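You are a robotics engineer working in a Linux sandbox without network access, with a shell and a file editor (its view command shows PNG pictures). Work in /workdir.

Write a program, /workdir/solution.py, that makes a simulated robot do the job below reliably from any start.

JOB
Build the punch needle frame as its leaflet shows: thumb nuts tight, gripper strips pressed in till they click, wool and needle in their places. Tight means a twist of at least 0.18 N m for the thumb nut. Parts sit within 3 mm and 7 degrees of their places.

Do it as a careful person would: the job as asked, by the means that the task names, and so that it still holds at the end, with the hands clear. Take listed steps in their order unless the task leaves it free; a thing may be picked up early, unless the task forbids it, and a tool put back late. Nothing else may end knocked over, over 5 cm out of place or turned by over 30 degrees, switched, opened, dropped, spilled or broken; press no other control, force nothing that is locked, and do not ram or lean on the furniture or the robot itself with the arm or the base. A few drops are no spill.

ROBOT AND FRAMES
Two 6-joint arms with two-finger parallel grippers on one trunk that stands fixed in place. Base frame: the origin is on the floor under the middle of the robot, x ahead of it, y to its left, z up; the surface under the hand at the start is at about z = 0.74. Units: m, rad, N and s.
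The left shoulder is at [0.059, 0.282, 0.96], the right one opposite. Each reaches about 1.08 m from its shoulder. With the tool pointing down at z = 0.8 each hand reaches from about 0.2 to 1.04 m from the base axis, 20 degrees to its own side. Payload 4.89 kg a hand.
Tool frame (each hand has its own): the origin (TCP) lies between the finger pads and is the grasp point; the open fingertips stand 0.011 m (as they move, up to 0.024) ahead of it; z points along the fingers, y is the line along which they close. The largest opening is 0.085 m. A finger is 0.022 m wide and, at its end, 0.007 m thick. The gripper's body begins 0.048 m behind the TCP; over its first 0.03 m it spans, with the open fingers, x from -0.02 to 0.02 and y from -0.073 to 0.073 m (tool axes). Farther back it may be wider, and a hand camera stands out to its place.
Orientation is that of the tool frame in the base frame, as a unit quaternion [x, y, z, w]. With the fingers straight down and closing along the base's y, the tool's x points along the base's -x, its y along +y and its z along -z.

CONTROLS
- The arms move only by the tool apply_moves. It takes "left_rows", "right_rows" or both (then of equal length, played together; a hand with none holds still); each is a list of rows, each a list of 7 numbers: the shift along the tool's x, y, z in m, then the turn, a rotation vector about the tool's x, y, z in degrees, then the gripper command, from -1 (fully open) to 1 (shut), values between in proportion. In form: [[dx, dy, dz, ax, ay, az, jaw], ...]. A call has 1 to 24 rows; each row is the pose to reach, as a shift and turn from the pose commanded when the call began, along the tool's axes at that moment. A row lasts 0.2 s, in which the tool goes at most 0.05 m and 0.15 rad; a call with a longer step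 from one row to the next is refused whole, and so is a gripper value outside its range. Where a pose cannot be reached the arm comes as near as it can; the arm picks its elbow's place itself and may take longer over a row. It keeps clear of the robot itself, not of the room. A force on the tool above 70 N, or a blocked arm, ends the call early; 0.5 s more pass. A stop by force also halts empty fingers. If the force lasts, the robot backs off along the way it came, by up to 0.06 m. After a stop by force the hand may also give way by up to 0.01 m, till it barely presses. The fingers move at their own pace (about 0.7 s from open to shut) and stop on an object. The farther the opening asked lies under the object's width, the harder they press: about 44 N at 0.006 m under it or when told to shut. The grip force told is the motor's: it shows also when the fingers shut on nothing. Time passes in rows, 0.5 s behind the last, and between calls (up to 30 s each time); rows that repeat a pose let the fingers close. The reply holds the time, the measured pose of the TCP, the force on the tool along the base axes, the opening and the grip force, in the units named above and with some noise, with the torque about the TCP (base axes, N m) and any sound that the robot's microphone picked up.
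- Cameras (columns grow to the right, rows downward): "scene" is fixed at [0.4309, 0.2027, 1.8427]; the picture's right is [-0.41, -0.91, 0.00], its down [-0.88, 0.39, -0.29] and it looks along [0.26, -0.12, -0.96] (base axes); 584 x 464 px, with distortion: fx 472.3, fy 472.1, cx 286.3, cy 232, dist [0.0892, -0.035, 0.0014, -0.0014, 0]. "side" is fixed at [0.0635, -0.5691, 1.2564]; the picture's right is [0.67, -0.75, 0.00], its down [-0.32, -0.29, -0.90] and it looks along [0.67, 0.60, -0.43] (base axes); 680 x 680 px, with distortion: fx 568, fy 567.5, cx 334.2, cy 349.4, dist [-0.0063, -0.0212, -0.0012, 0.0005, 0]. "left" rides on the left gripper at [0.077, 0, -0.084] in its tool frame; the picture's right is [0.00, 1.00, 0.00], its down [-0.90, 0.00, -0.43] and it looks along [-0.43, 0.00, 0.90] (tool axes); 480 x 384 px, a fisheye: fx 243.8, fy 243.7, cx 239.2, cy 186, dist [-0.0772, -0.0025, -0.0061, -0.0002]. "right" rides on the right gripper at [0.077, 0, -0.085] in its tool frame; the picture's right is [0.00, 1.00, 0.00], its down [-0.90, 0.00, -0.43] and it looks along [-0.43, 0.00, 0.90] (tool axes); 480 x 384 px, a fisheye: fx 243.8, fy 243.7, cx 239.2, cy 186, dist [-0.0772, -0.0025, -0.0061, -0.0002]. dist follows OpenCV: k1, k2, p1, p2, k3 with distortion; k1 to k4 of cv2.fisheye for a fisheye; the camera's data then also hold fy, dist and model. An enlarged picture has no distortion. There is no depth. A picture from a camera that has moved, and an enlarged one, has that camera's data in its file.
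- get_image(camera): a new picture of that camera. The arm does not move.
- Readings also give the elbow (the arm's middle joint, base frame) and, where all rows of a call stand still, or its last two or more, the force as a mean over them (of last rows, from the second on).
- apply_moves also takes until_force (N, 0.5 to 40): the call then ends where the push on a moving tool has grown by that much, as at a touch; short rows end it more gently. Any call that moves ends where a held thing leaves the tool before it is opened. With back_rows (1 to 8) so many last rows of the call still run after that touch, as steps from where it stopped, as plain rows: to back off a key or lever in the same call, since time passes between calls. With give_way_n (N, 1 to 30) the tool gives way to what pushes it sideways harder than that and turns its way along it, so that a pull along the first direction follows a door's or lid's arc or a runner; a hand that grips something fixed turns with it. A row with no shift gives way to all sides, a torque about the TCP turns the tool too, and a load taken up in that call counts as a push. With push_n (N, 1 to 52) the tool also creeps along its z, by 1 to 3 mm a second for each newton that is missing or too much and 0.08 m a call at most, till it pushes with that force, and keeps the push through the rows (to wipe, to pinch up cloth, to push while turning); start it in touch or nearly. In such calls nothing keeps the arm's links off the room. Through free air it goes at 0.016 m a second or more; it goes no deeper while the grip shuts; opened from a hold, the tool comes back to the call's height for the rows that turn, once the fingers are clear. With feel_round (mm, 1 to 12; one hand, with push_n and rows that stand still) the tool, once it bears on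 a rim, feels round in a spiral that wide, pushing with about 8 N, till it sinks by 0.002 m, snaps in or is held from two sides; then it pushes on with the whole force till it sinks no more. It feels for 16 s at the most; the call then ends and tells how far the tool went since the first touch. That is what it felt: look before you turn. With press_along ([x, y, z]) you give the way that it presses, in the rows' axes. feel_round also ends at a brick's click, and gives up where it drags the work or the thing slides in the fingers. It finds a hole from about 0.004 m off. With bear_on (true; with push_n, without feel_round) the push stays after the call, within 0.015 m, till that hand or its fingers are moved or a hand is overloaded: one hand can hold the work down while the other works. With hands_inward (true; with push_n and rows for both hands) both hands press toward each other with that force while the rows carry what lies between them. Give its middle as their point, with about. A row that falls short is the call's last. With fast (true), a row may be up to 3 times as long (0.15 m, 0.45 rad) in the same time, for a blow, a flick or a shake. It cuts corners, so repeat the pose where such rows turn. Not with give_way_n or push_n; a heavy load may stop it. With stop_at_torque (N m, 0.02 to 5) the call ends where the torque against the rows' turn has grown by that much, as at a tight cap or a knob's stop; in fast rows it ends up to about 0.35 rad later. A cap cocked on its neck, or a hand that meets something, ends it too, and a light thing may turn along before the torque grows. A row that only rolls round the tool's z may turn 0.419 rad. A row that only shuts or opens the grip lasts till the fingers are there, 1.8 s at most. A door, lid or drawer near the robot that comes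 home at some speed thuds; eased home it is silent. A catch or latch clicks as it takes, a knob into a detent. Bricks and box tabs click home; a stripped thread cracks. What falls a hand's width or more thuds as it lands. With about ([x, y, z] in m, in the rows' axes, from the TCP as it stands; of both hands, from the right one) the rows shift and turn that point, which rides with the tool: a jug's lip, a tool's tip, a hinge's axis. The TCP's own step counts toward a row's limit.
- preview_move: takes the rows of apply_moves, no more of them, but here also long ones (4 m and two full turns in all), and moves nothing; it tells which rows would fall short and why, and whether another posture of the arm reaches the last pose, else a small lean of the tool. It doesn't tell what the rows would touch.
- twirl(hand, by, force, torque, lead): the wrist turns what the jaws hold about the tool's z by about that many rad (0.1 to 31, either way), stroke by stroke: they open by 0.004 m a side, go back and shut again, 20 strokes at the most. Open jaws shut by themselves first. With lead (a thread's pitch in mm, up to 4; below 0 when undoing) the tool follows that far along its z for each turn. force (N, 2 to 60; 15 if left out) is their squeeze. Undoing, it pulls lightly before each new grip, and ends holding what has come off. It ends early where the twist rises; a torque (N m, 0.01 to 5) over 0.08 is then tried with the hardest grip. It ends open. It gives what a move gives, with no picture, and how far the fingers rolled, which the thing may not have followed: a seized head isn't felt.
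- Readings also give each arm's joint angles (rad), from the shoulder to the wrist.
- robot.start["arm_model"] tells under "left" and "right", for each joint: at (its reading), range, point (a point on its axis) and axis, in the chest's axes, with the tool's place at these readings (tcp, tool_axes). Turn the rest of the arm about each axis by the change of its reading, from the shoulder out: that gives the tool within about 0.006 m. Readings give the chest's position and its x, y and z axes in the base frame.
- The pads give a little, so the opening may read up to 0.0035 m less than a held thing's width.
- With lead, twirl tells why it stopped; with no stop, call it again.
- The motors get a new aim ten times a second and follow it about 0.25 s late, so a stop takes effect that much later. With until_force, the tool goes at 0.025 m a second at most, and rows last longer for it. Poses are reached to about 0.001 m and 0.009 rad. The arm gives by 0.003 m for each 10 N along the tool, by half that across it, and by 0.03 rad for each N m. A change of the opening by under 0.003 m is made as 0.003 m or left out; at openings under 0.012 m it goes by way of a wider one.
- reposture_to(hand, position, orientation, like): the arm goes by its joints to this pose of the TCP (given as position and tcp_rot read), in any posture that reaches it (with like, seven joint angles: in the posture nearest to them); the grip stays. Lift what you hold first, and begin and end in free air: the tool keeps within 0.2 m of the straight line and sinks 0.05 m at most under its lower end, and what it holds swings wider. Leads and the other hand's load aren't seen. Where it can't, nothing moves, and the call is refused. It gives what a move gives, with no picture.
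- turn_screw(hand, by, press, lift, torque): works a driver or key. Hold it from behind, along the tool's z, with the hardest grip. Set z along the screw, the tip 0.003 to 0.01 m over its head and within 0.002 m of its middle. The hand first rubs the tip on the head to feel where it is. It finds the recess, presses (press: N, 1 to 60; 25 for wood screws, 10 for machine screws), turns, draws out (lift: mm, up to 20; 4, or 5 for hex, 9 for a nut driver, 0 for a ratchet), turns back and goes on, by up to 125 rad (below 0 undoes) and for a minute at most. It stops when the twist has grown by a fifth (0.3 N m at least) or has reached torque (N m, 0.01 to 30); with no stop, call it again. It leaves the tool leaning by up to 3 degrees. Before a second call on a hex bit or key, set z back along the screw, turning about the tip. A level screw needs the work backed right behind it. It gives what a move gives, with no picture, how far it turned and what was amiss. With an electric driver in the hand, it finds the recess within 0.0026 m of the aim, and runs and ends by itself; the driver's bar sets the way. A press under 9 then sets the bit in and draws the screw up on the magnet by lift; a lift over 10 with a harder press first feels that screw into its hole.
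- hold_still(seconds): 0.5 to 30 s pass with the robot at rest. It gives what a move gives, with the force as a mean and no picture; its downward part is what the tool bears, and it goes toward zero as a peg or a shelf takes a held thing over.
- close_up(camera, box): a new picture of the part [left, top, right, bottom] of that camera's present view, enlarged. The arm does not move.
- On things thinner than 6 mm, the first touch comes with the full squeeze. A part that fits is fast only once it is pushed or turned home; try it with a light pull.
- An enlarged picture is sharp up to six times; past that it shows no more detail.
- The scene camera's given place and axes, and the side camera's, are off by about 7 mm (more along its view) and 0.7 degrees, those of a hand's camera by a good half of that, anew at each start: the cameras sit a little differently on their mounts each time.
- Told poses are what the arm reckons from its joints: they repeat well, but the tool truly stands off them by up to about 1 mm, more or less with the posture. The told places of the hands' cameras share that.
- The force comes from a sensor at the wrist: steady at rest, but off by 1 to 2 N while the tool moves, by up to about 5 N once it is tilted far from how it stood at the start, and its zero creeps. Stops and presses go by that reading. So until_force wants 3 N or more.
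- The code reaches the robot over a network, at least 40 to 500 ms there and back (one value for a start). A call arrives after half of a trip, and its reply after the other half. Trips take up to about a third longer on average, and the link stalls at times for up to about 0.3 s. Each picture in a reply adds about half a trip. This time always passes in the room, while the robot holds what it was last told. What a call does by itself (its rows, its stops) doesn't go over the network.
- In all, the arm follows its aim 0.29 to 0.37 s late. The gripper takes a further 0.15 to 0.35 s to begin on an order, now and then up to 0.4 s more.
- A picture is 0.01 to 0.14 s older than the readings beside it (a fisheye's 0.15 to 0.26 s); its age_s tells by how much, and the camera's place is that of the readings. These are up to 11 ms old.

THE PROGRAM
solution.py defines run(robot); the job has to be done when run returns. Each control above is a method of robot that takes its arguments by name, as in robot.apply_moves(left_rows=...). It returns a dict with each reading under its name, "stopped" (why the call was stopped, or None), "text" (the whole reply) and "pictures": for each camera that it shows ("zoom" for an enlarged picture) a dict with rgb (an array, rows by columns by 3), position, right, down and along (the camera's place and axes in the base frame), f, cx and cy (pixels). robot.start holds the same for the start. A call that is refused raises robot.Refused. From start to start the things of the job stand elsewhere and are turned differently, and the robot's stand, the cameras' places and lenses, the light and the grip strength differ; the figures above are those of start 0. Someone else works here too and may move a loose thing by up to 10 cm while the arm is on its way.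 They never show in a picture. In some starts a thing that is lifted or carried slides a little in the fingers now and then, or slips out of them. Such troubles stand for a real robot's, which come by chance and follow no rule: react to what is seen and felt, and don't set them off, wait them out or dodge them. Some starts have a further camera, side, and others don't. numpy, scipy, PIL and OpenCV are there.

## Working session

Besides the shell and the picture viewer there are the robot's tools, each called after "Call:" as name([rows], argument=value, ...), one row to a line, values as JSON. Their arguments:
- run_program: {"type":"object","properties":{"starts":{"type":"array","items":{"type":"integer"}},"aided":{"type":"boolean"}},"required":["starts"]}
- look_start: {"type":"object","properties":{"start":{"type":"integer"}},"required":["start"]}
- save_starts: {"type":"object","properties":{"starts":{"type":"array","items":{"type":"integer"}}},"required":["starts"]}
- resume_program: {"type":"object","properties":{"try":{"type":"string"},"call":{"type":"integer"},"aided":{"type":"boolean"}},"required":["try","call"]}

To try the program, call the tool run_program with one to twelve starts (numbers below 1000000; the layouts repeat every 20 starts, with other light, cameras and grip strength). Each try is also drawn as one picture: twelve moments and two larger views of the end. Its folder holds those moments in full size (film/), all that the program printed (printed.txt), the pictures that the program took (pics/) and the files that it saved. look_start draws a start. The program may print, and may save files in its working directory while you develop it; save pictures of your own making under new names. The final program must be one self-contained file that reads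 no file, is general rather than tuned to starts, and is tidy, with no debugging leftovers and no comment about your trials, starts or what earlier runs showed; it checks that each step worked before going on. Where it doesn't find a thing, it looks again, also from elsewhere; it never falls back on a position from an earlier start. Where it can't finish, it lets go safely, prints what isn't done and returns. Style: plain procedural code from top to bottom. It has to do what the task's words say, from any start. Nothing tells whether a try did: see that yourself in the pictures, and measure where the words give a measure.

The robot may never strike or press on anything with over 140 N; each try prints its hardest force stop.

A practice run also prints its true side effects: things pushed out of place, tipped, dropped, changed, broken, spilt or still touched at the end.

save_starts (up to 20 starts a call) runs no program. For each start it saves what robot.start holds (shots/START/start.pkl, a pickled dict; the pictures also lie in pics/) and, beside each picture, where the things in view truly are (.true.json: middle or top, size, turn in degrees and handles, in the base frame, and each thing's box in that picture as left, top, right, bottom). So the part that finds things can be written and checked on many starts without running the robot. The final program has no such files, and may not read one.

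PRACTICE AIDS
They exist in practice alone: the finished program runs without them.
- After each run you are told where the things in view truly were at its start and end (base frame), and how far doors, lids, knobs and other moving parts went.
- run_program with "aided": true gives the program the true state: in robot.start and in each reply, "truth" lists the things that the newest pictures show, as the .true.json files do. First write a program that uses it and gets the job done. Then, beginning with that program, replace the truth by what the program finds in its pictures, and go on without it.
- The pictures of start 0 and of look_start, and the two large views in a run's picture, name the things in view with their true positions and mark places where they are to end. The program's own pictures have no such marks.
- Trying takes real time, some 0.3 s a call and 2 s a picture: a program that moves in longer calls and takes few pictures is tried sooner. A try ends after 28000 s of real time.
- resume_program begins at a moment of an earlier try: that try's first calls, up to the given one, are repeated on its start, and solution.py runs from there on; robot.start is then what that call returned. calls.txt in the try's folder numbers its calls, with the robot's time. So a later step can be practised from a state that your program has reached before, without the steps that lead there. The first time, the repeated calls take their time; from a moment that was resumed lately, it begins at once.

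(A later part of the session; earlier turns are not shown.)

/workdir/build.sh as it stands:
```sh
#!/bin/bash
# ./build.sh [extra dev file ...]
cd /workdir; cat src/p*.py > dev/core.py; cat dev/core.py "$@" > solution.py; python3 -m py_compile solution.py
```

```bash
cd /workdir && cat src/p4_job.py
```

```text
# ---------------------------------------------------------------- handling

def close_on(hand, thing, grasp, width):
    """Shuts the fingers on a thing and checks that they hold it."""
    squeeze = 0.0045 if thing["name"] == "wool" else 0.007
    opening = set_jaws(hand, width - squeeze)
    if abs(opening - width) > 0.0038 or readings[hand + "_grip_force"] < 3:
        set_jaws(hand, width + 0.012)
        raise Setback(f"the fingers missed the {thing['name']}")
    thing.update(hand=hand, grip=inv(grasp), width=width, seat=None, stray=False)


def check_grip(hand, thing, in_view=True):
    """Measures how a thing sits in the hand, which it may have slid or swung in. One that need not be
    in view is taken to sit as before, unless it shows."""
    pads = tool[hand] @ pose((0, 0, 0.012))
    before, hull = thing["pose"], put(thing["pose"], thing["kind"]["hull"])
    picture = snap(hand, hull[norm(hull - pads[:3, 3], axis=1) < 0.11], 0.012)
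    if measure([picture], thing, HELD, pads) < (0.35 if in_view else 0.55):
        thing["pose"] = before
        if in_view:
            raise Setback(f"the {thing['name']} does not show in the hand")
    thing["grip"] = inv(tool[hand]) @ thing["pose"]


def take_hold(thing, way):
    """Takes a last look, comes down over the thing by feel and grips it."""
    hand, grasp = way["hand"], way["grasp"]
    thing["pose"] = thing["origin"] = way["twin"]
    set_jaws(hand, way["opening"])
    travel(hand, viewpoint(hand, middle_of(thing), 0.19 + 0.3 * thing["kind"]["size"], thing["pose"] @ grasp))
    leeway = (0.003, 0.003, 0.0007, 0.002, 0.002, 0.02 if thing["kind"]["folds"] < 5 else 1e-4)
    try:
        if settle([picture_of(hand, thing)], thing, leeway, (0.003, 0.003, 0, 0, 0, 0), 4) < GOOD:
            raise Setback(f"the {thing['name']} has been moved")
        above = shifted(thing["pose"] @ grasp, 0.045 * UP)
        travel(hand, above)
        trim(hand, above)
        if feel(hand, -0.045 * UP) > 0.002:
            raise Setback(f"the fingers met something on their way to the {thing['name']}")
        close_on(hand, thing, grasp, way["width"])
    except Setback:
        lose(thing)
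        raise


def drag(hand, on_top, shift, force):
    """Slides what lies under the shut fingertips at that pose."""
    set_jaws(hand, 0)
    travel(hand, shifted(on_top, 0.03 * UP))
    trim(hand, shifted(on_top, 0.03 * UP))
    touched = 0.001 < feel(hand, -0.036 * UP, 4) < 0.01
    if touched:
        press(hand, force, 4.6, shift)
    follow(hand, slide(aim[hand], shifted(aim[hand], 0.03 * UP), 0.01))
    if not touched:
        raise Setback("the fingertips did not find what they were to slide")


def make_room(thing):
    """Slides a thing to where the fingers can get around it, or else a tray away from it."""
    way = plan_slide(thing)
    if way:
        drag(*way, 7)
        return move(thing, shifted(thing["pose"], way[2]))
    for holder in named("wide tray", "narrow tray"):
        way = plan_room(thing, holder)
        if way:
            holder["trouble"] += 1
            drag(*way, 22)
            return check_trays()
    raise Setback(f"there is no way to take the {thing['name']}")


def trim(hand, target, about=None):
    """Takes out most of what the arm has missed of a target pose, caring most for the point about."""
    about = target[:3, 3] if about is None else about
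    for turning in (True, False):
        turn = turn_of(target @ inv(tool[hand]))
        turn *= turning * np.interp(norm(turn), (0.004, 0.0041, 0.008, 0.02), (0, 0.4, 0.4, 0.9))
        missed = about - put(tool[hand] @ inv(target), about)
        if norm(missed) > 0.0004 or turn.any():
            missed *= np.interp(norm(missed), (0.0006, 0.0015), (0.6, 1))
            follow(hand, [shifted(turned(aim[hand], turn, about), missed)])


def let_go(hand, opening, away):
    thing = held_by(hand)
    if thing:
        thing["hand"] = None
    set_jaws(hand, opening)
    follow(hand, slide(aim[hand], shifted(aim[hand], away), 0.012))


def pass_over(giver, thing, grasp, width):
    """Passes a thing to the other hand, which takes it with that grasp."""
    taker, first, first_width = OTHER[giver], inv(thing["grip"]), thing["width"]
    T = meeting(giver, thing, first, grasp)
    if T is None:
        raise Setback("the hands cannot meet")
    travel(giver, T @ first)
    check_grip(giver, thing)
    set_jaws(taker, width + 0.012)
    target = thing["pose"] @ grasp
    travel(taker, target @ pose((0, 0, -0.06)), alone=False)
    trim(taker, target @ pose((0, 0, -0.06)))
    try:
        if feel(taker, 0.06 * target[:3, 2]) > 0.002:
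            raise Setback("the hands met too early")
        close_on(taker, thing, grasp, width)
    except Setback:
        follow(taker, slide(aim[taker], aim[taker] @ pose((0, 0, -0.06)), 0.012))
        raise
    let_go(giver, first_width + 0.012, -0.06 * aim[giver][:3, 2])
    park(giver)
    check_grip(taker, thing)


def check_base(hand, pictures):
    """Measures the base anew; if it is not where it was, looks for it from farther off."""
    base = named("base")[0]
    before = base["pose"] = flat(*base["pose"][:2, 3], TABLE + 0.024, turn_of(base["pose"])[2])
    if settle(pictures, base, (0.002, 0.002, 0.0007, 0.001, 0.001, 0.01), (0.004, 0.004, 0, 0, 0, 0.02), 2) > GOOD:
        return True
    move(base, before)
    relocate(look(hand, before[:3, 3], 0.45, 0.28), base)
    return False


HOSTS = {"nut": "leg", "wool": "spindle", "long strip": "long rail", "short strip": "short rail"}
ANCHORS = {"leg": [(0, 0, 0.126)], "spindle": [(0, 0, 0.085)],
           "long rail": [(-0.07, 0, 0.02), (0.07, 0, 0.02)], "short rail": [(-0.04, 0, 0.02), (0.04, 0, 0.02)]}


def hosts_of(name, ideal):
    """The mounted parts that a part at this place of the base goes onto."""
    return [t for t in named(HOSTS.get(name)) if t["seat"] is not None
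            and (np.abs((inv(ideal) @ t["ideal"])[:2, 3]) < [KINDS[name]["size"] / 2, 0.015]).all()]


def goal_of(name, ideal):
    """Where a part is to be set down: over its place on the base, following the parts that it goes onto."""
    hosts = hosts_of(name, ideal)
    if hosts:
        planned, found = (np.vstack([put(t[key], ANCHORS[t["name"]]) for t in hosts]) for key in ("ideal", "seat"))
        (ax, ay, _), (bx, by, _) = planned[-1] - planned[0], found[-1] - found[0]
        turn = np.arctan2(ax * by - ay * bx, ax * bx + ay * by) * UP
        ideal = shifted(turned(ideal, turn, planned.mean(0)), (found - planned).mean(0) * [1, 1, 0])
    return shifted(named("base")[0]["pose"] @ ideal, PROUD.get(name, 0) * UP)


def take_aim(hand, thing, ideal):
    """From above a place on the base: measures the held thing, the base and the parts there.
    False if the hand had to go away to find the base."""
    base = named("base")[0]
    check_grip(hand, thing)
    picture = snap(hand, put(base["pose"] @ ideal, grid((-0.14, 0.14), (-0.14, 0.14), [0])), 0)
    if not check_base(hand, [picture]):
        return False
    for host in hosts_of(thing["name"], ideal):
        forget(host)
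        if host["name"] == "leg":
            seen = dict(host, kind=KINDS["stud"])
            score = settle([picture_of(hand, seen, 0.01)], seen, *SWAYING, enough=0.9)
        else:
            seen = dict(host)
            score = refit([picture_of(hand, seen)], seen, (0.0005, 0.0005, 0.0002, 0.003, 0.003, 0.005), 0.0015)
        things.append(host)
        if score > GOOD:
            host.update(pose=seen["pose"], seat=inv(base["pose"]) @ seen["pose"])
    return True


def still_to_go(thing, goal):
    return (put(thing["pose"], thing["kind"]["hull"]) - put(goal, thing["kind"]["hull"]))[:, 2].max()


def work_in(hand, thing, goal):
    """Feels round for the hole under a light push, and pushes on, as long as that gains ground."""
    before = np.inf
    while not clicked(thing):
        check_grip(hand, thing, in_view=False)
        if not 0.0025 < still_to_go(thing, goal) < before - 0.002:
            break
        before = still_to_go(thing, goal)
        press(hand, 10, 1, feel_round=3)
        feel(hand, -max(still_to_go(thing, goal) + 0.004, 0.001) * UP)


def tap_on(hand, nut, goal):
    """Taps a nut on the tip of its stud, each time where it is likeliest to fit, until it slips on.
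    The height of the first touch tells how far it was misjudged along the line of sight."""
    sight, first = middle_of(nut) - (tool[hand] @ LENS)[:3, 3], (nut["pose"] - goal)[2, 3]
    likeliest = np.clip(sight / sight[2] * (first - 0.0073), -0.002, 0.002) * [1, 1, 0]
    spots = grid(*[np.arange(-25, 26) * 0.0002] * 2, [0])
    odds = np.exp(-0.5 * (norm(spots - likeliest, axis=1) / 0.0012) ** 2)
    for _ in range(16):
        *missed, height = (nut["pose"] - goal)[:3, 3]
        if height < max(0.0025, first - 0.004):
            break
        odds *= 1 - 0.9 * np.exp(-0.5 * (norm(spots[:, :2] - missed, axis=1) / 0.0006) ** 2)
        lifted = shifted(aim[hand], 0.0025 * UP)
        follow(hand, [lifted, shifted(lifted, spots[odds.argmax()] - [*missed, 0])])
        feel(hand, -(height + 0.008) * UP)
    check_grip(hand, nut, in_view=False)


def lower(hand, thing, goal, depth):
    """Lowers a held thing into or onto the goal by feel. Returns the opening to let go with,
    and whether the thing was felt to go all the way."""
    ideal = inv(named("base")[0]["pose"]) @ goal if thing["ideal"] is None else thing["ideal"]
    onto_stud = thing["name"] == "nut" and depth == DEPTHS["nut"]
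    for aside in (0, 0) if onto_stud else (0, 0.002, -0.002, 0.004, -0.004):
        as_held = [np.array([inv(thing["grip"])]), [thing["width"]], None]
        costs, choices = rate_grasps(hand, thing, goal, hover(depth), as_held)
        if costs[0] == np.inf:
            raise Setback(f"the {thing['name']} cannot be put there as it is held")
        goal, opening = choices[0]
        ideal = min(twins(thing, ideal), key=lambda T: apart(named("base")[0]["pose"] @ T, goal)[1])
        travel(hand, shifted(goal, hover(depth) * UP) @ inv(thing["grip"]))
        if floor_at(goal[None, :3, 3])[0] > TABLE + 0.02:
            found = take_aim(hand, thing, ideal)
            goal = goal_of(thing["name"], ideal)
            if not found:
                continue
        entry = shifted(goal, (depth + 0.004) * UP + aside * unit(aim[hand][:3, 0] * [1, 1, 0])) @ inv(thing["grip"])
        follow(hand, slide(aim[hand], entry, 0.008))
        trim(hand, entry, goal[:3, 3])
        feel(hand, -(depth + 0.01) * UP)
        (tap_on if onto_stud else work_in)(hand, thing, goal)
        left = still_to_go(thing, goal)
        if clicked(thing) or left < depth / 2 or not rise(hand, depth + 0.012 - (thing["pose"] - goal)[2, 3]):
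            return opening, abs(left) < 0.0025
    raise Setback(f"the {thing['name']} does not go in")


def misplacement(thing, ideal):
    """How far a thing is from its place on the base: at its middle, in height at its ends, and in angle."""
    place, kind = named("base")[0]["pose"] @ ideal, thing["kind"]
    place = min(twins(thing, place), key=lambda T: apart(thing["pose"], T)[1])
    askew = apart(thing["pose"], place)[1] if kind["folds"] < 5 else np.arccos(np.clip(thing["pose"][2, 2], -1, 1))
    height = np.abs(put(thing["pose"], kind["hull"]) - put(place, kind["hull"]))[:, 2].max()
    return norm((middle_of(thing) - put(place, kind["middle"]))[:2]), height, askew


def confirm(hand, thing, felt):
    """Looks whether a part that was let go sits in its place; more sharply unless it was felt to."""
    pictures = two_views(hand, thing, 0.07)
    if not check_base(hand, pictures):
        raise Setback("the base did not show where it was")
    thing["pose"] = shifted(goal_of(thing["name"], thing["ideal"]), -PROUD.get(thing["name"], 0) * UP)
    score = measure(pictures, thing, LYING[:1 if felt else None])
    off, high, askew = misplacement(thing, thing["ideal"])
    if score < GOOD or off > 0.0045 or high > 0.0026 or askew > 0.1:
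        raise Setback(f"the {thing['name']} does not sit in its place")


def count_in(thing):
    """Counts a part as mounted; a rail keeps the place that it was seen to have."""
    base, ideal = named("base")[0], thing["ideal"]
    seen = inv(base["pose"]) @ thing["pose"]
    thing["seat"] = flat(*seen[:2, 3], ideal[2, 3], turn_of(seen)[2]) if "rail" in thing["name"] else ideal
    move(base, base["pose"])


def carry(thing, way):
    """Carries a thing as planned and lowers it; returns the hand that holds it, and what lower returns."""
    take_hold(thing, way)
    if not rise(way["hand"], 0.05):
        let_go(way["hand"], way["opening"], 0.04 * UP)
        raise Setback(f"the {thing['name']} is stuck")
    check_grip(way["hand"], thing)
    if way["second"]:
        pass_over(way["hand"], thing, *way["second"])
    return thing["hand"], *lower(thing["hand"], thing, way["goal"], way["depth"])


def set_down(hand, thing):
    """Puts a held thing back, or on a free place; failing that, sets it down there just as it is held."""
    thing["ideal"], places = None, list(itertools.islice(resting_places(thing), 8))
    for place, depth in [(thing["origin"], max(DEPTHS[thing["name"]], SETTING_DOWN)), *places]:
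        with suppress(Setback):
            if held_by(hand):
                return let_go(hand, lower(hand, thing, place, depth)[0], 0.04 * UP)
    for place, _ in places[::-1]:
        with suppress(Setback):
            if held_by(hand):
                travel(hand, shifted(aim[hand], place[:3, 3] + 0.1 * UP - middle_of(thing)))
                break
    if held_by(hand):
        feel(hand, (TABLE - middle_of(thing)[2]) * UP)
        lose(thing)
        let_go(hand, thing["width"] + 0.012, 0.03 * UP)


def regroup():
    """After a setback: lifts the hands, sees whether the base or a tray has moved, and empties the hands."""
    for hand in HANDS:
        with suppress(Setback):
            if tool[hand][2, 3] < 0.89:
                rise(hand, 0.91 - tool[hand][2, 3])
    with suppress(Setback):
        hand = "right" if held_by("left") else "left"
        check_base(hand, [look(hand, named("base")[0]["pose"][:3, 3], 0.42, 0.22)])
    check_trays()
    for hand in HANDS:
        if held_by(hand):
            with suppress(Setback):
                set_down(hand, held_by(hand))


PITCH, FLAT, TWIST = 0.001, np.pi / 6, 0.3


def swing(hand, nut, to_sink):
    """How far back and how far on (clockwise from above) the hand can swing about a nut's axis."""
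    packed, balls = obstacles(nut), gripper_balls(nut["width"] + 0.008)
    ends = []
    for way in (-1, 1):
        angles = way * np.arange(37) * np.pi / 36
        poses = np.array([shifted(turned(aim[hand], -a * UP, middle_of(nut)), -to_sink * UP) for a in angles])
        spare, roll, _, joints = posture(hand, poses)
        clear = [clearance(packed, T, balls, 0.001) > 0 for T in poses]
        free = (spare > 0) & (np.abs(np.diff(roll, prepend=roll[0])) < 1) & (arm_clearance(packed, joints) > 0.01) & clear
        ends.append(angles[max(np.argmin(np.r_[free, False]) - 1, 0)])
    return ends


def tighten(hand, nut):
    """Turns a held nut down its stud stroke by stroke, at last step by step until the twist is well over what is asked."""
    start, axis, seat = aim[hand], middle_of(nut), named("base")[0]["pose"] @ nut["ideal"]
    to_sink = max((nut["pose"] - seat)[2, 3], 0)
    back, on = swing(hand, nut, to_sink)
    nut["hand"], angle, turns, snug = None, 0.0, 0.0, False

    def at(a):
        return shifted(turned(start, -a * UP, axis), -min(turns * PITCH, to_sink) * UP)

    while turns < 12 and on - back > FLAT:
        flats = int((angle - max(back, min(on, np.pi / 2) - np.pi)) / FLAT + 1e-6)
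        jaws[hand] = nut["width"] + 0.008
        follow(hand, [aim[hand]] + [at(a) for a in np.linspace(angle, angle - flats * FLAT, 4 * flats + 1)])
        angle, idle = angle - flats * FLAT, readings[hand + "_wrist_torque"][2]
        jaws[hand] = nut["width"] - 0.007
        if snug:
            for angle in np.arange(angle, min(on, angle + 1), 0.07):
                follow(hand, [at(angle)])
                if readings[hand + "_wrist_torque"][2] - idle > TWIST and holds(hand, nut):
                    nut["pose"] = shifted(nut["pose"], -to_sink * UP)
                    return
            turns, snug = turns + 0.15, False
            continue
        end = min(on, angle + np.pi)
        poses = [aim[hand]] + [at(a) for a in np.linspace(angle, end, int((end - angle) / 0.144) + 2)[1:]]
        stopped = steer(hand, poses, stop_at_torque=0.14)
        aim[hand], snug = tool[hand] if stopped else poses[-1], bool(stopped)
        swung = (1 - turn_of(aim[hand] @ inv(at(angle)))[2]) % (2 * np.pi) - 1
        angle, turns = angle + swung, turns + max(swung / (2 * np.pi), 0.1)
        if not holds(hand, nut) or stopped and "torque" not in stopped:
            break
    let_go(hand, nut["width"] + 0.012, 0.04 * UP)
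    raise Setback("the nut does not draw tight")


def click_in(strip):
    """Presses on a strip with the shut fingers, harder and harder, until it is heard to click."""
    for along in (0, 0.3, -0.3):
        way = not clicked(strip) and finger_on(strip, alongs=[along], asides=[0])
        if not way:
            continue
        hand, above = way[0], shifted(way[1], 0.022 * UP)
        set_jaws(hand, 0)
        travel(hand, above)
        trim(hand, above)
        sits = abs(feel(hand, -0.026 * UP) - 0.0055) < 0.0035
        for force in (22, 36, 50):
            if sits and not clicked(strip):
                press(hand, force, 2)
        follow(hand, slide(aim[hand], shifted(aim[hand], 0.03 * UP), 0.01))
        if not sits:
            break
    if not clicked(strip):
        raise Setback(f"the {strip['name']} does not click in")


# ---------------------------------------------------------------- the job

# The leaflet's steps, each with its parts and their poses on the base; within a step the order is free.
STEPS = [[("spindle", flat(0.135, 0.06, -0.019))] + [("leg", flat(x, y, -0.018)) for x, y in np.array(CORNERS) / 1000],
         [("long rail", flat(-0.032, y, 0.0745)) for y in (0.085, -0.085)],
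         [("short rail", flat(x, 0, 0.0745, np.pi / 2)) for x in (0.083, -0.147)],
         [("nut", flat(x, y, 0.0945)) for x, y in np.array(CORNERS) / 1000],
         [("long strip", flat(-0.032, y, 0.0885)) for y in (0.085, -0.085)]
         + [("short strip", flat(x, 0, 0.0885, np.pi / 2)) for x in (-0.147, 0.083)]
         + [("wool", flat(0.135, 0.06, 0)), ("needle", flat(0.135, -0.06, -0.014))]]
TRIES = 10


def find_again(part, goal):
    """Looks for a lost part where it came from or was to go, if it was lost there, and else nearby."""
    for T in (part["origin"], goal):
        if part["hand"] and norm((T - part["pose"])[:2, 3]) < 0.02 and examine(add(part["name"], T)):
            return things[-1]
    return hunt(part["name"], middle_of(part), False)


def choose(name, goal):
    """Finds and measures a loose part for the goal: one that was lost or is under way, else the nearest
    that gave least trouble."""
    def rank(thing):
        distance = norm(middle_of(thing)[:2] - goal[:2, 3])
        return distance > 0.01, thing["trouble"], distance

    while lost:
        part = lost.pop()
        found = find_again(part, goal)
        if found and part["stray"] and norm(middle_of(found) - middle_of(part)) < 0.01:
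            found["trouble"] = part["trouble"]
        elif found and found["name"] == name:
            return found
    for thing in sorted([t for t in named(name) if t["seat"] is None], key=rank):
        thing["trouble"] += 1
        in_doubt = thing["stray"] and thing["trouble"] == 2
        found = in_doubt and hunt(name, middle_of(thing), True) or examine(thing)
        if not found:
            check_trays()
            found = hunt(name, middle_of(thing), False)
        if found:
            return found
    found = hunt(name, goal[:3, 3], True) or examine(add(name, goal))
    if not found:
        raise Setback(f"no {name} was found")
    return found


def bring_nearer(thing, way):
    """Takes a thing that cannot go straight to its place to a resting place, or else slides it."""
    thing["ideal"] = None
    if way:
        hand, opening, _ = carry(thing, way)
        let_go(hand, opening, 0.04 * UP)
    else:
        make_room(thing)
    thing["trouble"] = -1


def advance(name, ideal):
    """Brings one such part a step nearer to its place on the base; True once it is there."""
    goal = goal_of(name, ideal)
    thing = choose(name, goal)
    off, high, askew = misplacement(thing, ideal)
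    hand, opening, felt, thing["ideal"] = nearer_hand(goal[:3, 3]), None, False, ideal
    if (off > 0.004 or high > PROUD.get(name, 0) + 0.002 or askew > 0.1) and not (clicked(thing) and off < 0.01):
        way = plan(thing, goal)
        if not way or way["goal"] is not goal:
            bring_nearer(thing, way)
            return False
        hand, opening, felt = carry(thing, way)
    elif name == "nut":
        way = route(thing, thing["pose"], 0)
        if not way:
            raise Setback("there is no way to turn the nut")
        take_hold(thing, way)
        hand, opening = way["hand"], way["opening"]
    if name == "nut":
        tighten(hand, thing)
    if opening:
        let_go(hand, opening, (0.07 if name == "wool" else 0.04) * UP)
    thing["ideal"] = min(twins(thing, ideal), key=lambda T: apart(named("base")[0]["pose"] @ T, thing["pose"])[1])
    if "strip" in name:
        click_in(thing)
    else:
        confirm(hand, thing, felt)
    count_in(thing)
    return True


def missing(parts):
    """Those of the parts that are not mounted yet."""
    return [(name, ideal) for name, ideal in parts
            if not any(t["seat"] is not None and apart(t["ideal"], ideal)[0] < 0.003 for t in named(name))]


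def do_step(parts):
    """Mounts the parts of a step, coming back later to one that gives trouble."""
    queue = [(name, ideal, 1) for name, ideal in missing(parts)]
    while queue:
        name, ideal, tries = queue.pop(0)
        try:
            if advance(name, ideal):
                continue
            turn = 0
        except Setback as setback:
            print(f"Setback: {setback}.")
            regroup()
            turn = len(queue) if tries > 2 else 0
        if tries < TRIES:
            queue.insert(turn, (name, ideal, tries + 1))


def prepare(robot):
    link.update(robot=robot, cameras=robot.start["pictures"])
    note(robot.start)
    for hand in HANDS:
        aim[hand], jaws[hand] = tool[hand], readings[hand + "_opening"]
    for hand in HANDS:
        park(hand)
        set_jaws(hand, 0.02)
    survey(find_base())


def run(robot):
    try:
        prepare(robot)
        for parts in STEPS:
            do_step(parts)
            if missing(parts):
                break
    except Setback as setback:
        print(f"Giving up: {setback}.")
    for hand in HANDS:
        with suppress(Setback):
            park(hand)
    left = [name for parts in STEPS for name, _ in missing(parts)]
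    print("Not mounted: " + ", ".join(left) + "." if left else "The frame is built.")
```

```bash
cd /workdir && cat dev/sv.py | head -60; cat dev/mk.py; cat dev/h.py
```

```text
import sys,time; sys.path.insert(0,'/workdir/dev')
from show import *
from util import truth
np.set_printoptions(precision=1,suppress=True,linewidth=200)
for d in sorted(sum([glob.glob('/workdir/runs/%s*'%a) for a in sys.argv[1:]],[])):
    if not glob.glob(d+'/ck00.pkl'): continue
    r=d.split('/')[-1]; P=[revive(q) for q in pics(r) if q['by'].endswith(('find_trays','survey'))][:3]
    ck(r,0); things[:]=named('base'); things[0]['seat']=None; it=iter(P); core.look=lambda *a,**k:next(it); t0=time.time()
    survey(things[0]); TR=truth(int(r.split('start')[1]))
    bad=[(n,round(1e3*min([norm(t['pose'][:2,3]-T[:2,3]) for t in named(n)]+[1]))) for n,T in TR if n in KINDS]
    print(r,'%.0fs'%(time.time()-t0),{n:len(named(n)) for n in KINDS if len(named(n))!={'wide tray':2,'leg':4,'nut':4,'long rail':2,'short rail':2,'long strip':2,'short strip':2}.get(n,1)},[b for b in bad if b[1]>4],[(t['name'],round(float(t['score']),2)) for t in things if t.get('score',1)<.72],flush=True)
#!/usr/bin/env python3
"""mk.py [last=N] [from=runs/dir:i] [extra.py]"""
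import sys,base64,zlib,pickle,subprocess
tail='';files=['dev/h.py']
for a in sys.argv[1:]:
    if a.startswith('last='): tail+='LAST=%s\n'%a[5:]
    elif a.startswith('from='):
        d,i=a[5:].split(':'); b=open('/workdir/%s/ck%02d.pkl'%(d,int(i)),'rb').read(); print('call',pickle.loads(b)['n']); tail+='RESUME=%r\n'%base64.b64encode(zlib.compress(b)).decode()
    else: files.append(a)
open('/tmp/tail.py','w').write(tail); subprocess.run(['/workdir/build.sh',*files,'/tmp/tail.py'])


# ======== development harness ========
import pickle,time,base64,zlib,sys,builtins,traceback
np.set_printoptions(precision=1,suppress=True,linewidth=200)
LOGF=open('log.txt','w'); N=[0]; PICS=[]; T0=time.time()
def log(*a): builtins.print('[%d]'%N[0],*a,file=LOGF,flush=True)
def print(*a):
    log(*a)
    if not str(a[0]).startswith(' '): builtins.print('[%d]'%N[0],*a)
_call=call
def call(control,**a):
    N[0]+=1
    r=_call(control,**a)
    h=a.get('hand') or ('left' if 'left_rows' in a else 'right')
    opts={k:v for k,v in a.items() if 'rows' not in k and k not in('box','camera','press_along')}
    if control!='close_up':
        skip=('left_','right_','chest','clock','left ','right ')
        extra=[l for l in r['text'].split('\n') if l.strip() and (not l.startswith(skip)) and 'allow' not in l and 'stops so far' not in l]
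        if opts or r['stopped'] or extra or VERBOSE or norm(r[h+'_contact_force'])>8:
            log('     .',control,h,opts,'p',tool[h][:3,3]*1e3,'F',r[h+'_contact_force'],'M',r[h+'_wrist_torque'],'w %.1f g %.0f'%(1e3*r[h+'_opening'],r[h+'_grip_force']),'STOP:'+r['stopped'][:150] if r['stopped'] else '',' / '.join(extra)[:400])
    return r
VERBOSE=False
_snap=snap
def snap(*a,**k):
    p=_snap(*a,**k); q={k:v for k,v in p.items() if k not in('smooth','maps','rgb','free')}
    q.update(n=N[0],jpg=cv2.imencode('.png',p['rgb'])[1],free=cv2.imencode('.png',p['free'])[1],tool=tool[p['hand']].copy(),by=sys._getframe(1).f_code.co_name+'<'+sys._getframe(2).f_code.co_name,things=state_things(),fits=[],mount=mount[p['hand']].copy(),wood=dict(wood))
    p['rec']=q; PICS.append(q); return p
def state_things(): return [{k:v for k,v in t.items() if k!='kind'} for t in things]
def logged(f):
    def g(pictures,thing,*a,**k):
        b=thing['pose']; fr=sys._getframe(1); who=fr.f_code.co_name; s=f(pictures,thing,*a,**k)
        if who=='measure': who=fr.f_back.f_code.co_name
        if who not in('spot','survey','settle','<listcomp>') and not (who in ('reconsider','relocate') and f.__name__=='refit'):
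            fr=tool[thing['hand']] if thing.get('hand') else np.eye(4); m=thing['kind']['middle']
            log('    fit',who,thing['name'],'%.2f'%s,'d',fr[:3,:3].T@(put(thing['pose'],m)-put(b,m))*1e3,np.round(fr[:3,:3].T@turn_of(thing['pose']@inv(b))*1e3).astype(int),'at',thing['pose'][:3,3]*1e3,np.round(thing.get('ripples',[]),1) if who=='examine' and 'ripples' in thing else '')
            for p in pictures:
                if 'rec' in p: p['rec']['fits'].append((thing['name'],thing['pose'].copy(),float(s)))
        return s
    return g
refit=logged(refit); settle=logged(settle)
def _init(self,m): Exception.__init__(self,m); log('    !',m)
Setback.__init__=_init
_trim=trim
def trim(hand,target,about=None):
    e=lambda:(tool[hand]@inv(target)); ab=target[:3,3] if about is None else about
    b=((put(e(),ab)-ab)*1e3,turn_of(e())*1e3); _trim(hand,target,about); log('    trim',*b,'->',(put(e(),ab)-ab)*1e3,turn_of(e())*1e3)
_plan=plan
def plan(thing,goal):
    t=time.time(); w=_plan(thing,goal)
    if w: T=w['twin']@w['grasp']; log('  plan',thing['name'],w['hand'],'pass' if w['second'] else '','' if w['goal'] is goal else 'relay','cost %.2f lean %d open %.0f'%(w['cost'],np.degrees(np.arccos(-T[2,2].clip(-1,1)))+.5,w['opening']*1e3),'grasp',w['grasp'][:3,3]*1e3,'%.0fs'%(time.time()-t))
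    return w
_close_on=close_on
def close_on(hand,thing,*a):
    try: _close_on(hand,thing,*a)
    finally: log('    closed w %.1f g %.0f'%(readings[hand+'_opening']*1e3,readings[hand+'_grip_force']),readings[hand+'_contact_force'])
_tighten=tighten
def tighten(hand,nut):
    n=N[0]; _tighten(hand,nut); log('    tight',readings[hand+'_wrist_torque'],readings[hand+'_contact_force'],'calls',N[0]-n)
def checkpoint(i):
    cams={h:{k:(v if k!='rgb' else v[:,:,:0]) for k,v in link['cameras'][h].items()} for h in HANDS}
    pickle.dump(dict(i=i,n=N[0],things=state_things(),mount=mount,wood=wood,aim=aim,jaws=jaws,cameras=cams,clicks=clicks,readings={k:v for k,v in readings.items() if k not in('pictures','truth','arm_model')}),open('ck%02d.pkl'%i,'wb')); log('CHECKPOINT',i,'%.0fs'%(time.time()-T0))
def restore(robot,blob):
    S=pickle.loads(zlib.decompress(base64.b64decode(blob))); link.update(robot=robot,cameras=S['cameras']); N[0]=S['n']
    things[:]=[dict({'stray':False,'ideal':None,'trouble':0,'origin':t['pose']},**t,kind=KINDS[t['name']]) for t in S['things']]
    for d,k in((mount,'mount'),(wood,'wood'),(aim,'aim'),(jaws,'jaws'),(readings,'readings')): d.update(S[k])
    clicks[:]=S.get('clicks',[]); note(robot.start); return S['i']
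RESUME=None; LAST=99
def run(robot):
    try:
        first=0
        if RESUME: first=restore(robot,RESUME)
        else:
            prepare(robot)
            for h in HANDS: log(h,mount[h][:3,3]*1e3,turn_of(mount[h])*1e3)
            log('survey',[(t['name'],round(float(t["quality"]),2)) for t in things if "quality" in t])
        seats=[p for S in STEPS for p in S]
        global advance
        _adv=advance; done=[first]
        def advance(name,ideal):
            if fresh[0]: checkpoint(done[0]); fresh[0]=False
            log('==',done[0],name); ok=_adv(name,ideal)
            if ok: done[0]+=1; fresh[0]=True
            return ok
        fresh=[True]
        for S in STEPS:
            todo=missing(S)[:max(0,LAST+1-done[0])]
            do_step(todo)
            if missing(todo): print('LEFT',[n for n,_ in missing(todo)]); break
        checkpoint(99); print('DONE',done[0],'%.0fs'%(time.time()-T0))
        for h in HANDS: park(h)
    except Setback as e: print('GAVE UP',e)
    except Exception: log(traceback.format_exc()); raise
    finally: pickle.dump(PICS,open('pics.pkl','wb'))
_work_in=work_in
def work_in(hand,thing,goal):
    a=still_to_go(thing,goal); _work_in(hand,thing,goal); log('   lower',thing['name'],'%.1f -> %.1f'%(a*1e3,still_to_go(thing,goal)*1e3))
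_tap_on=tap_on
def tap_on(hand,thing,goal):
    a=still_to_go(thing,goal); n=N[0]; o=(thing['pose']-goal)[:3,3]*1e3; _tap_on(hand,thing,goal); log('   tap %.1f -> %.1f taps %d'%(a*1e3,still_to_go(thing,goal)*1e3,(N[0]-n)//2),o,(thing['pose']-goal)[:3,3]*1e3)
_confirm0=confirm
def confirm(hand,thing,felt):
    try: _confirm0(hand,thing,felt)
    finally: log('   confirm',thing['name'],felt,np.array(misplacement(thing,thing['ideal']))*1e3)
```

```bash
cd /workdir && cp -r src src_ctx7 && python3 dev/mk.py && (nohup python3 dev/sv.py 021 025 > /tmp/sv.txt 2>&1 &) ; sleep 1; wc -l solution.py
```

```text
2029 solution.py
```

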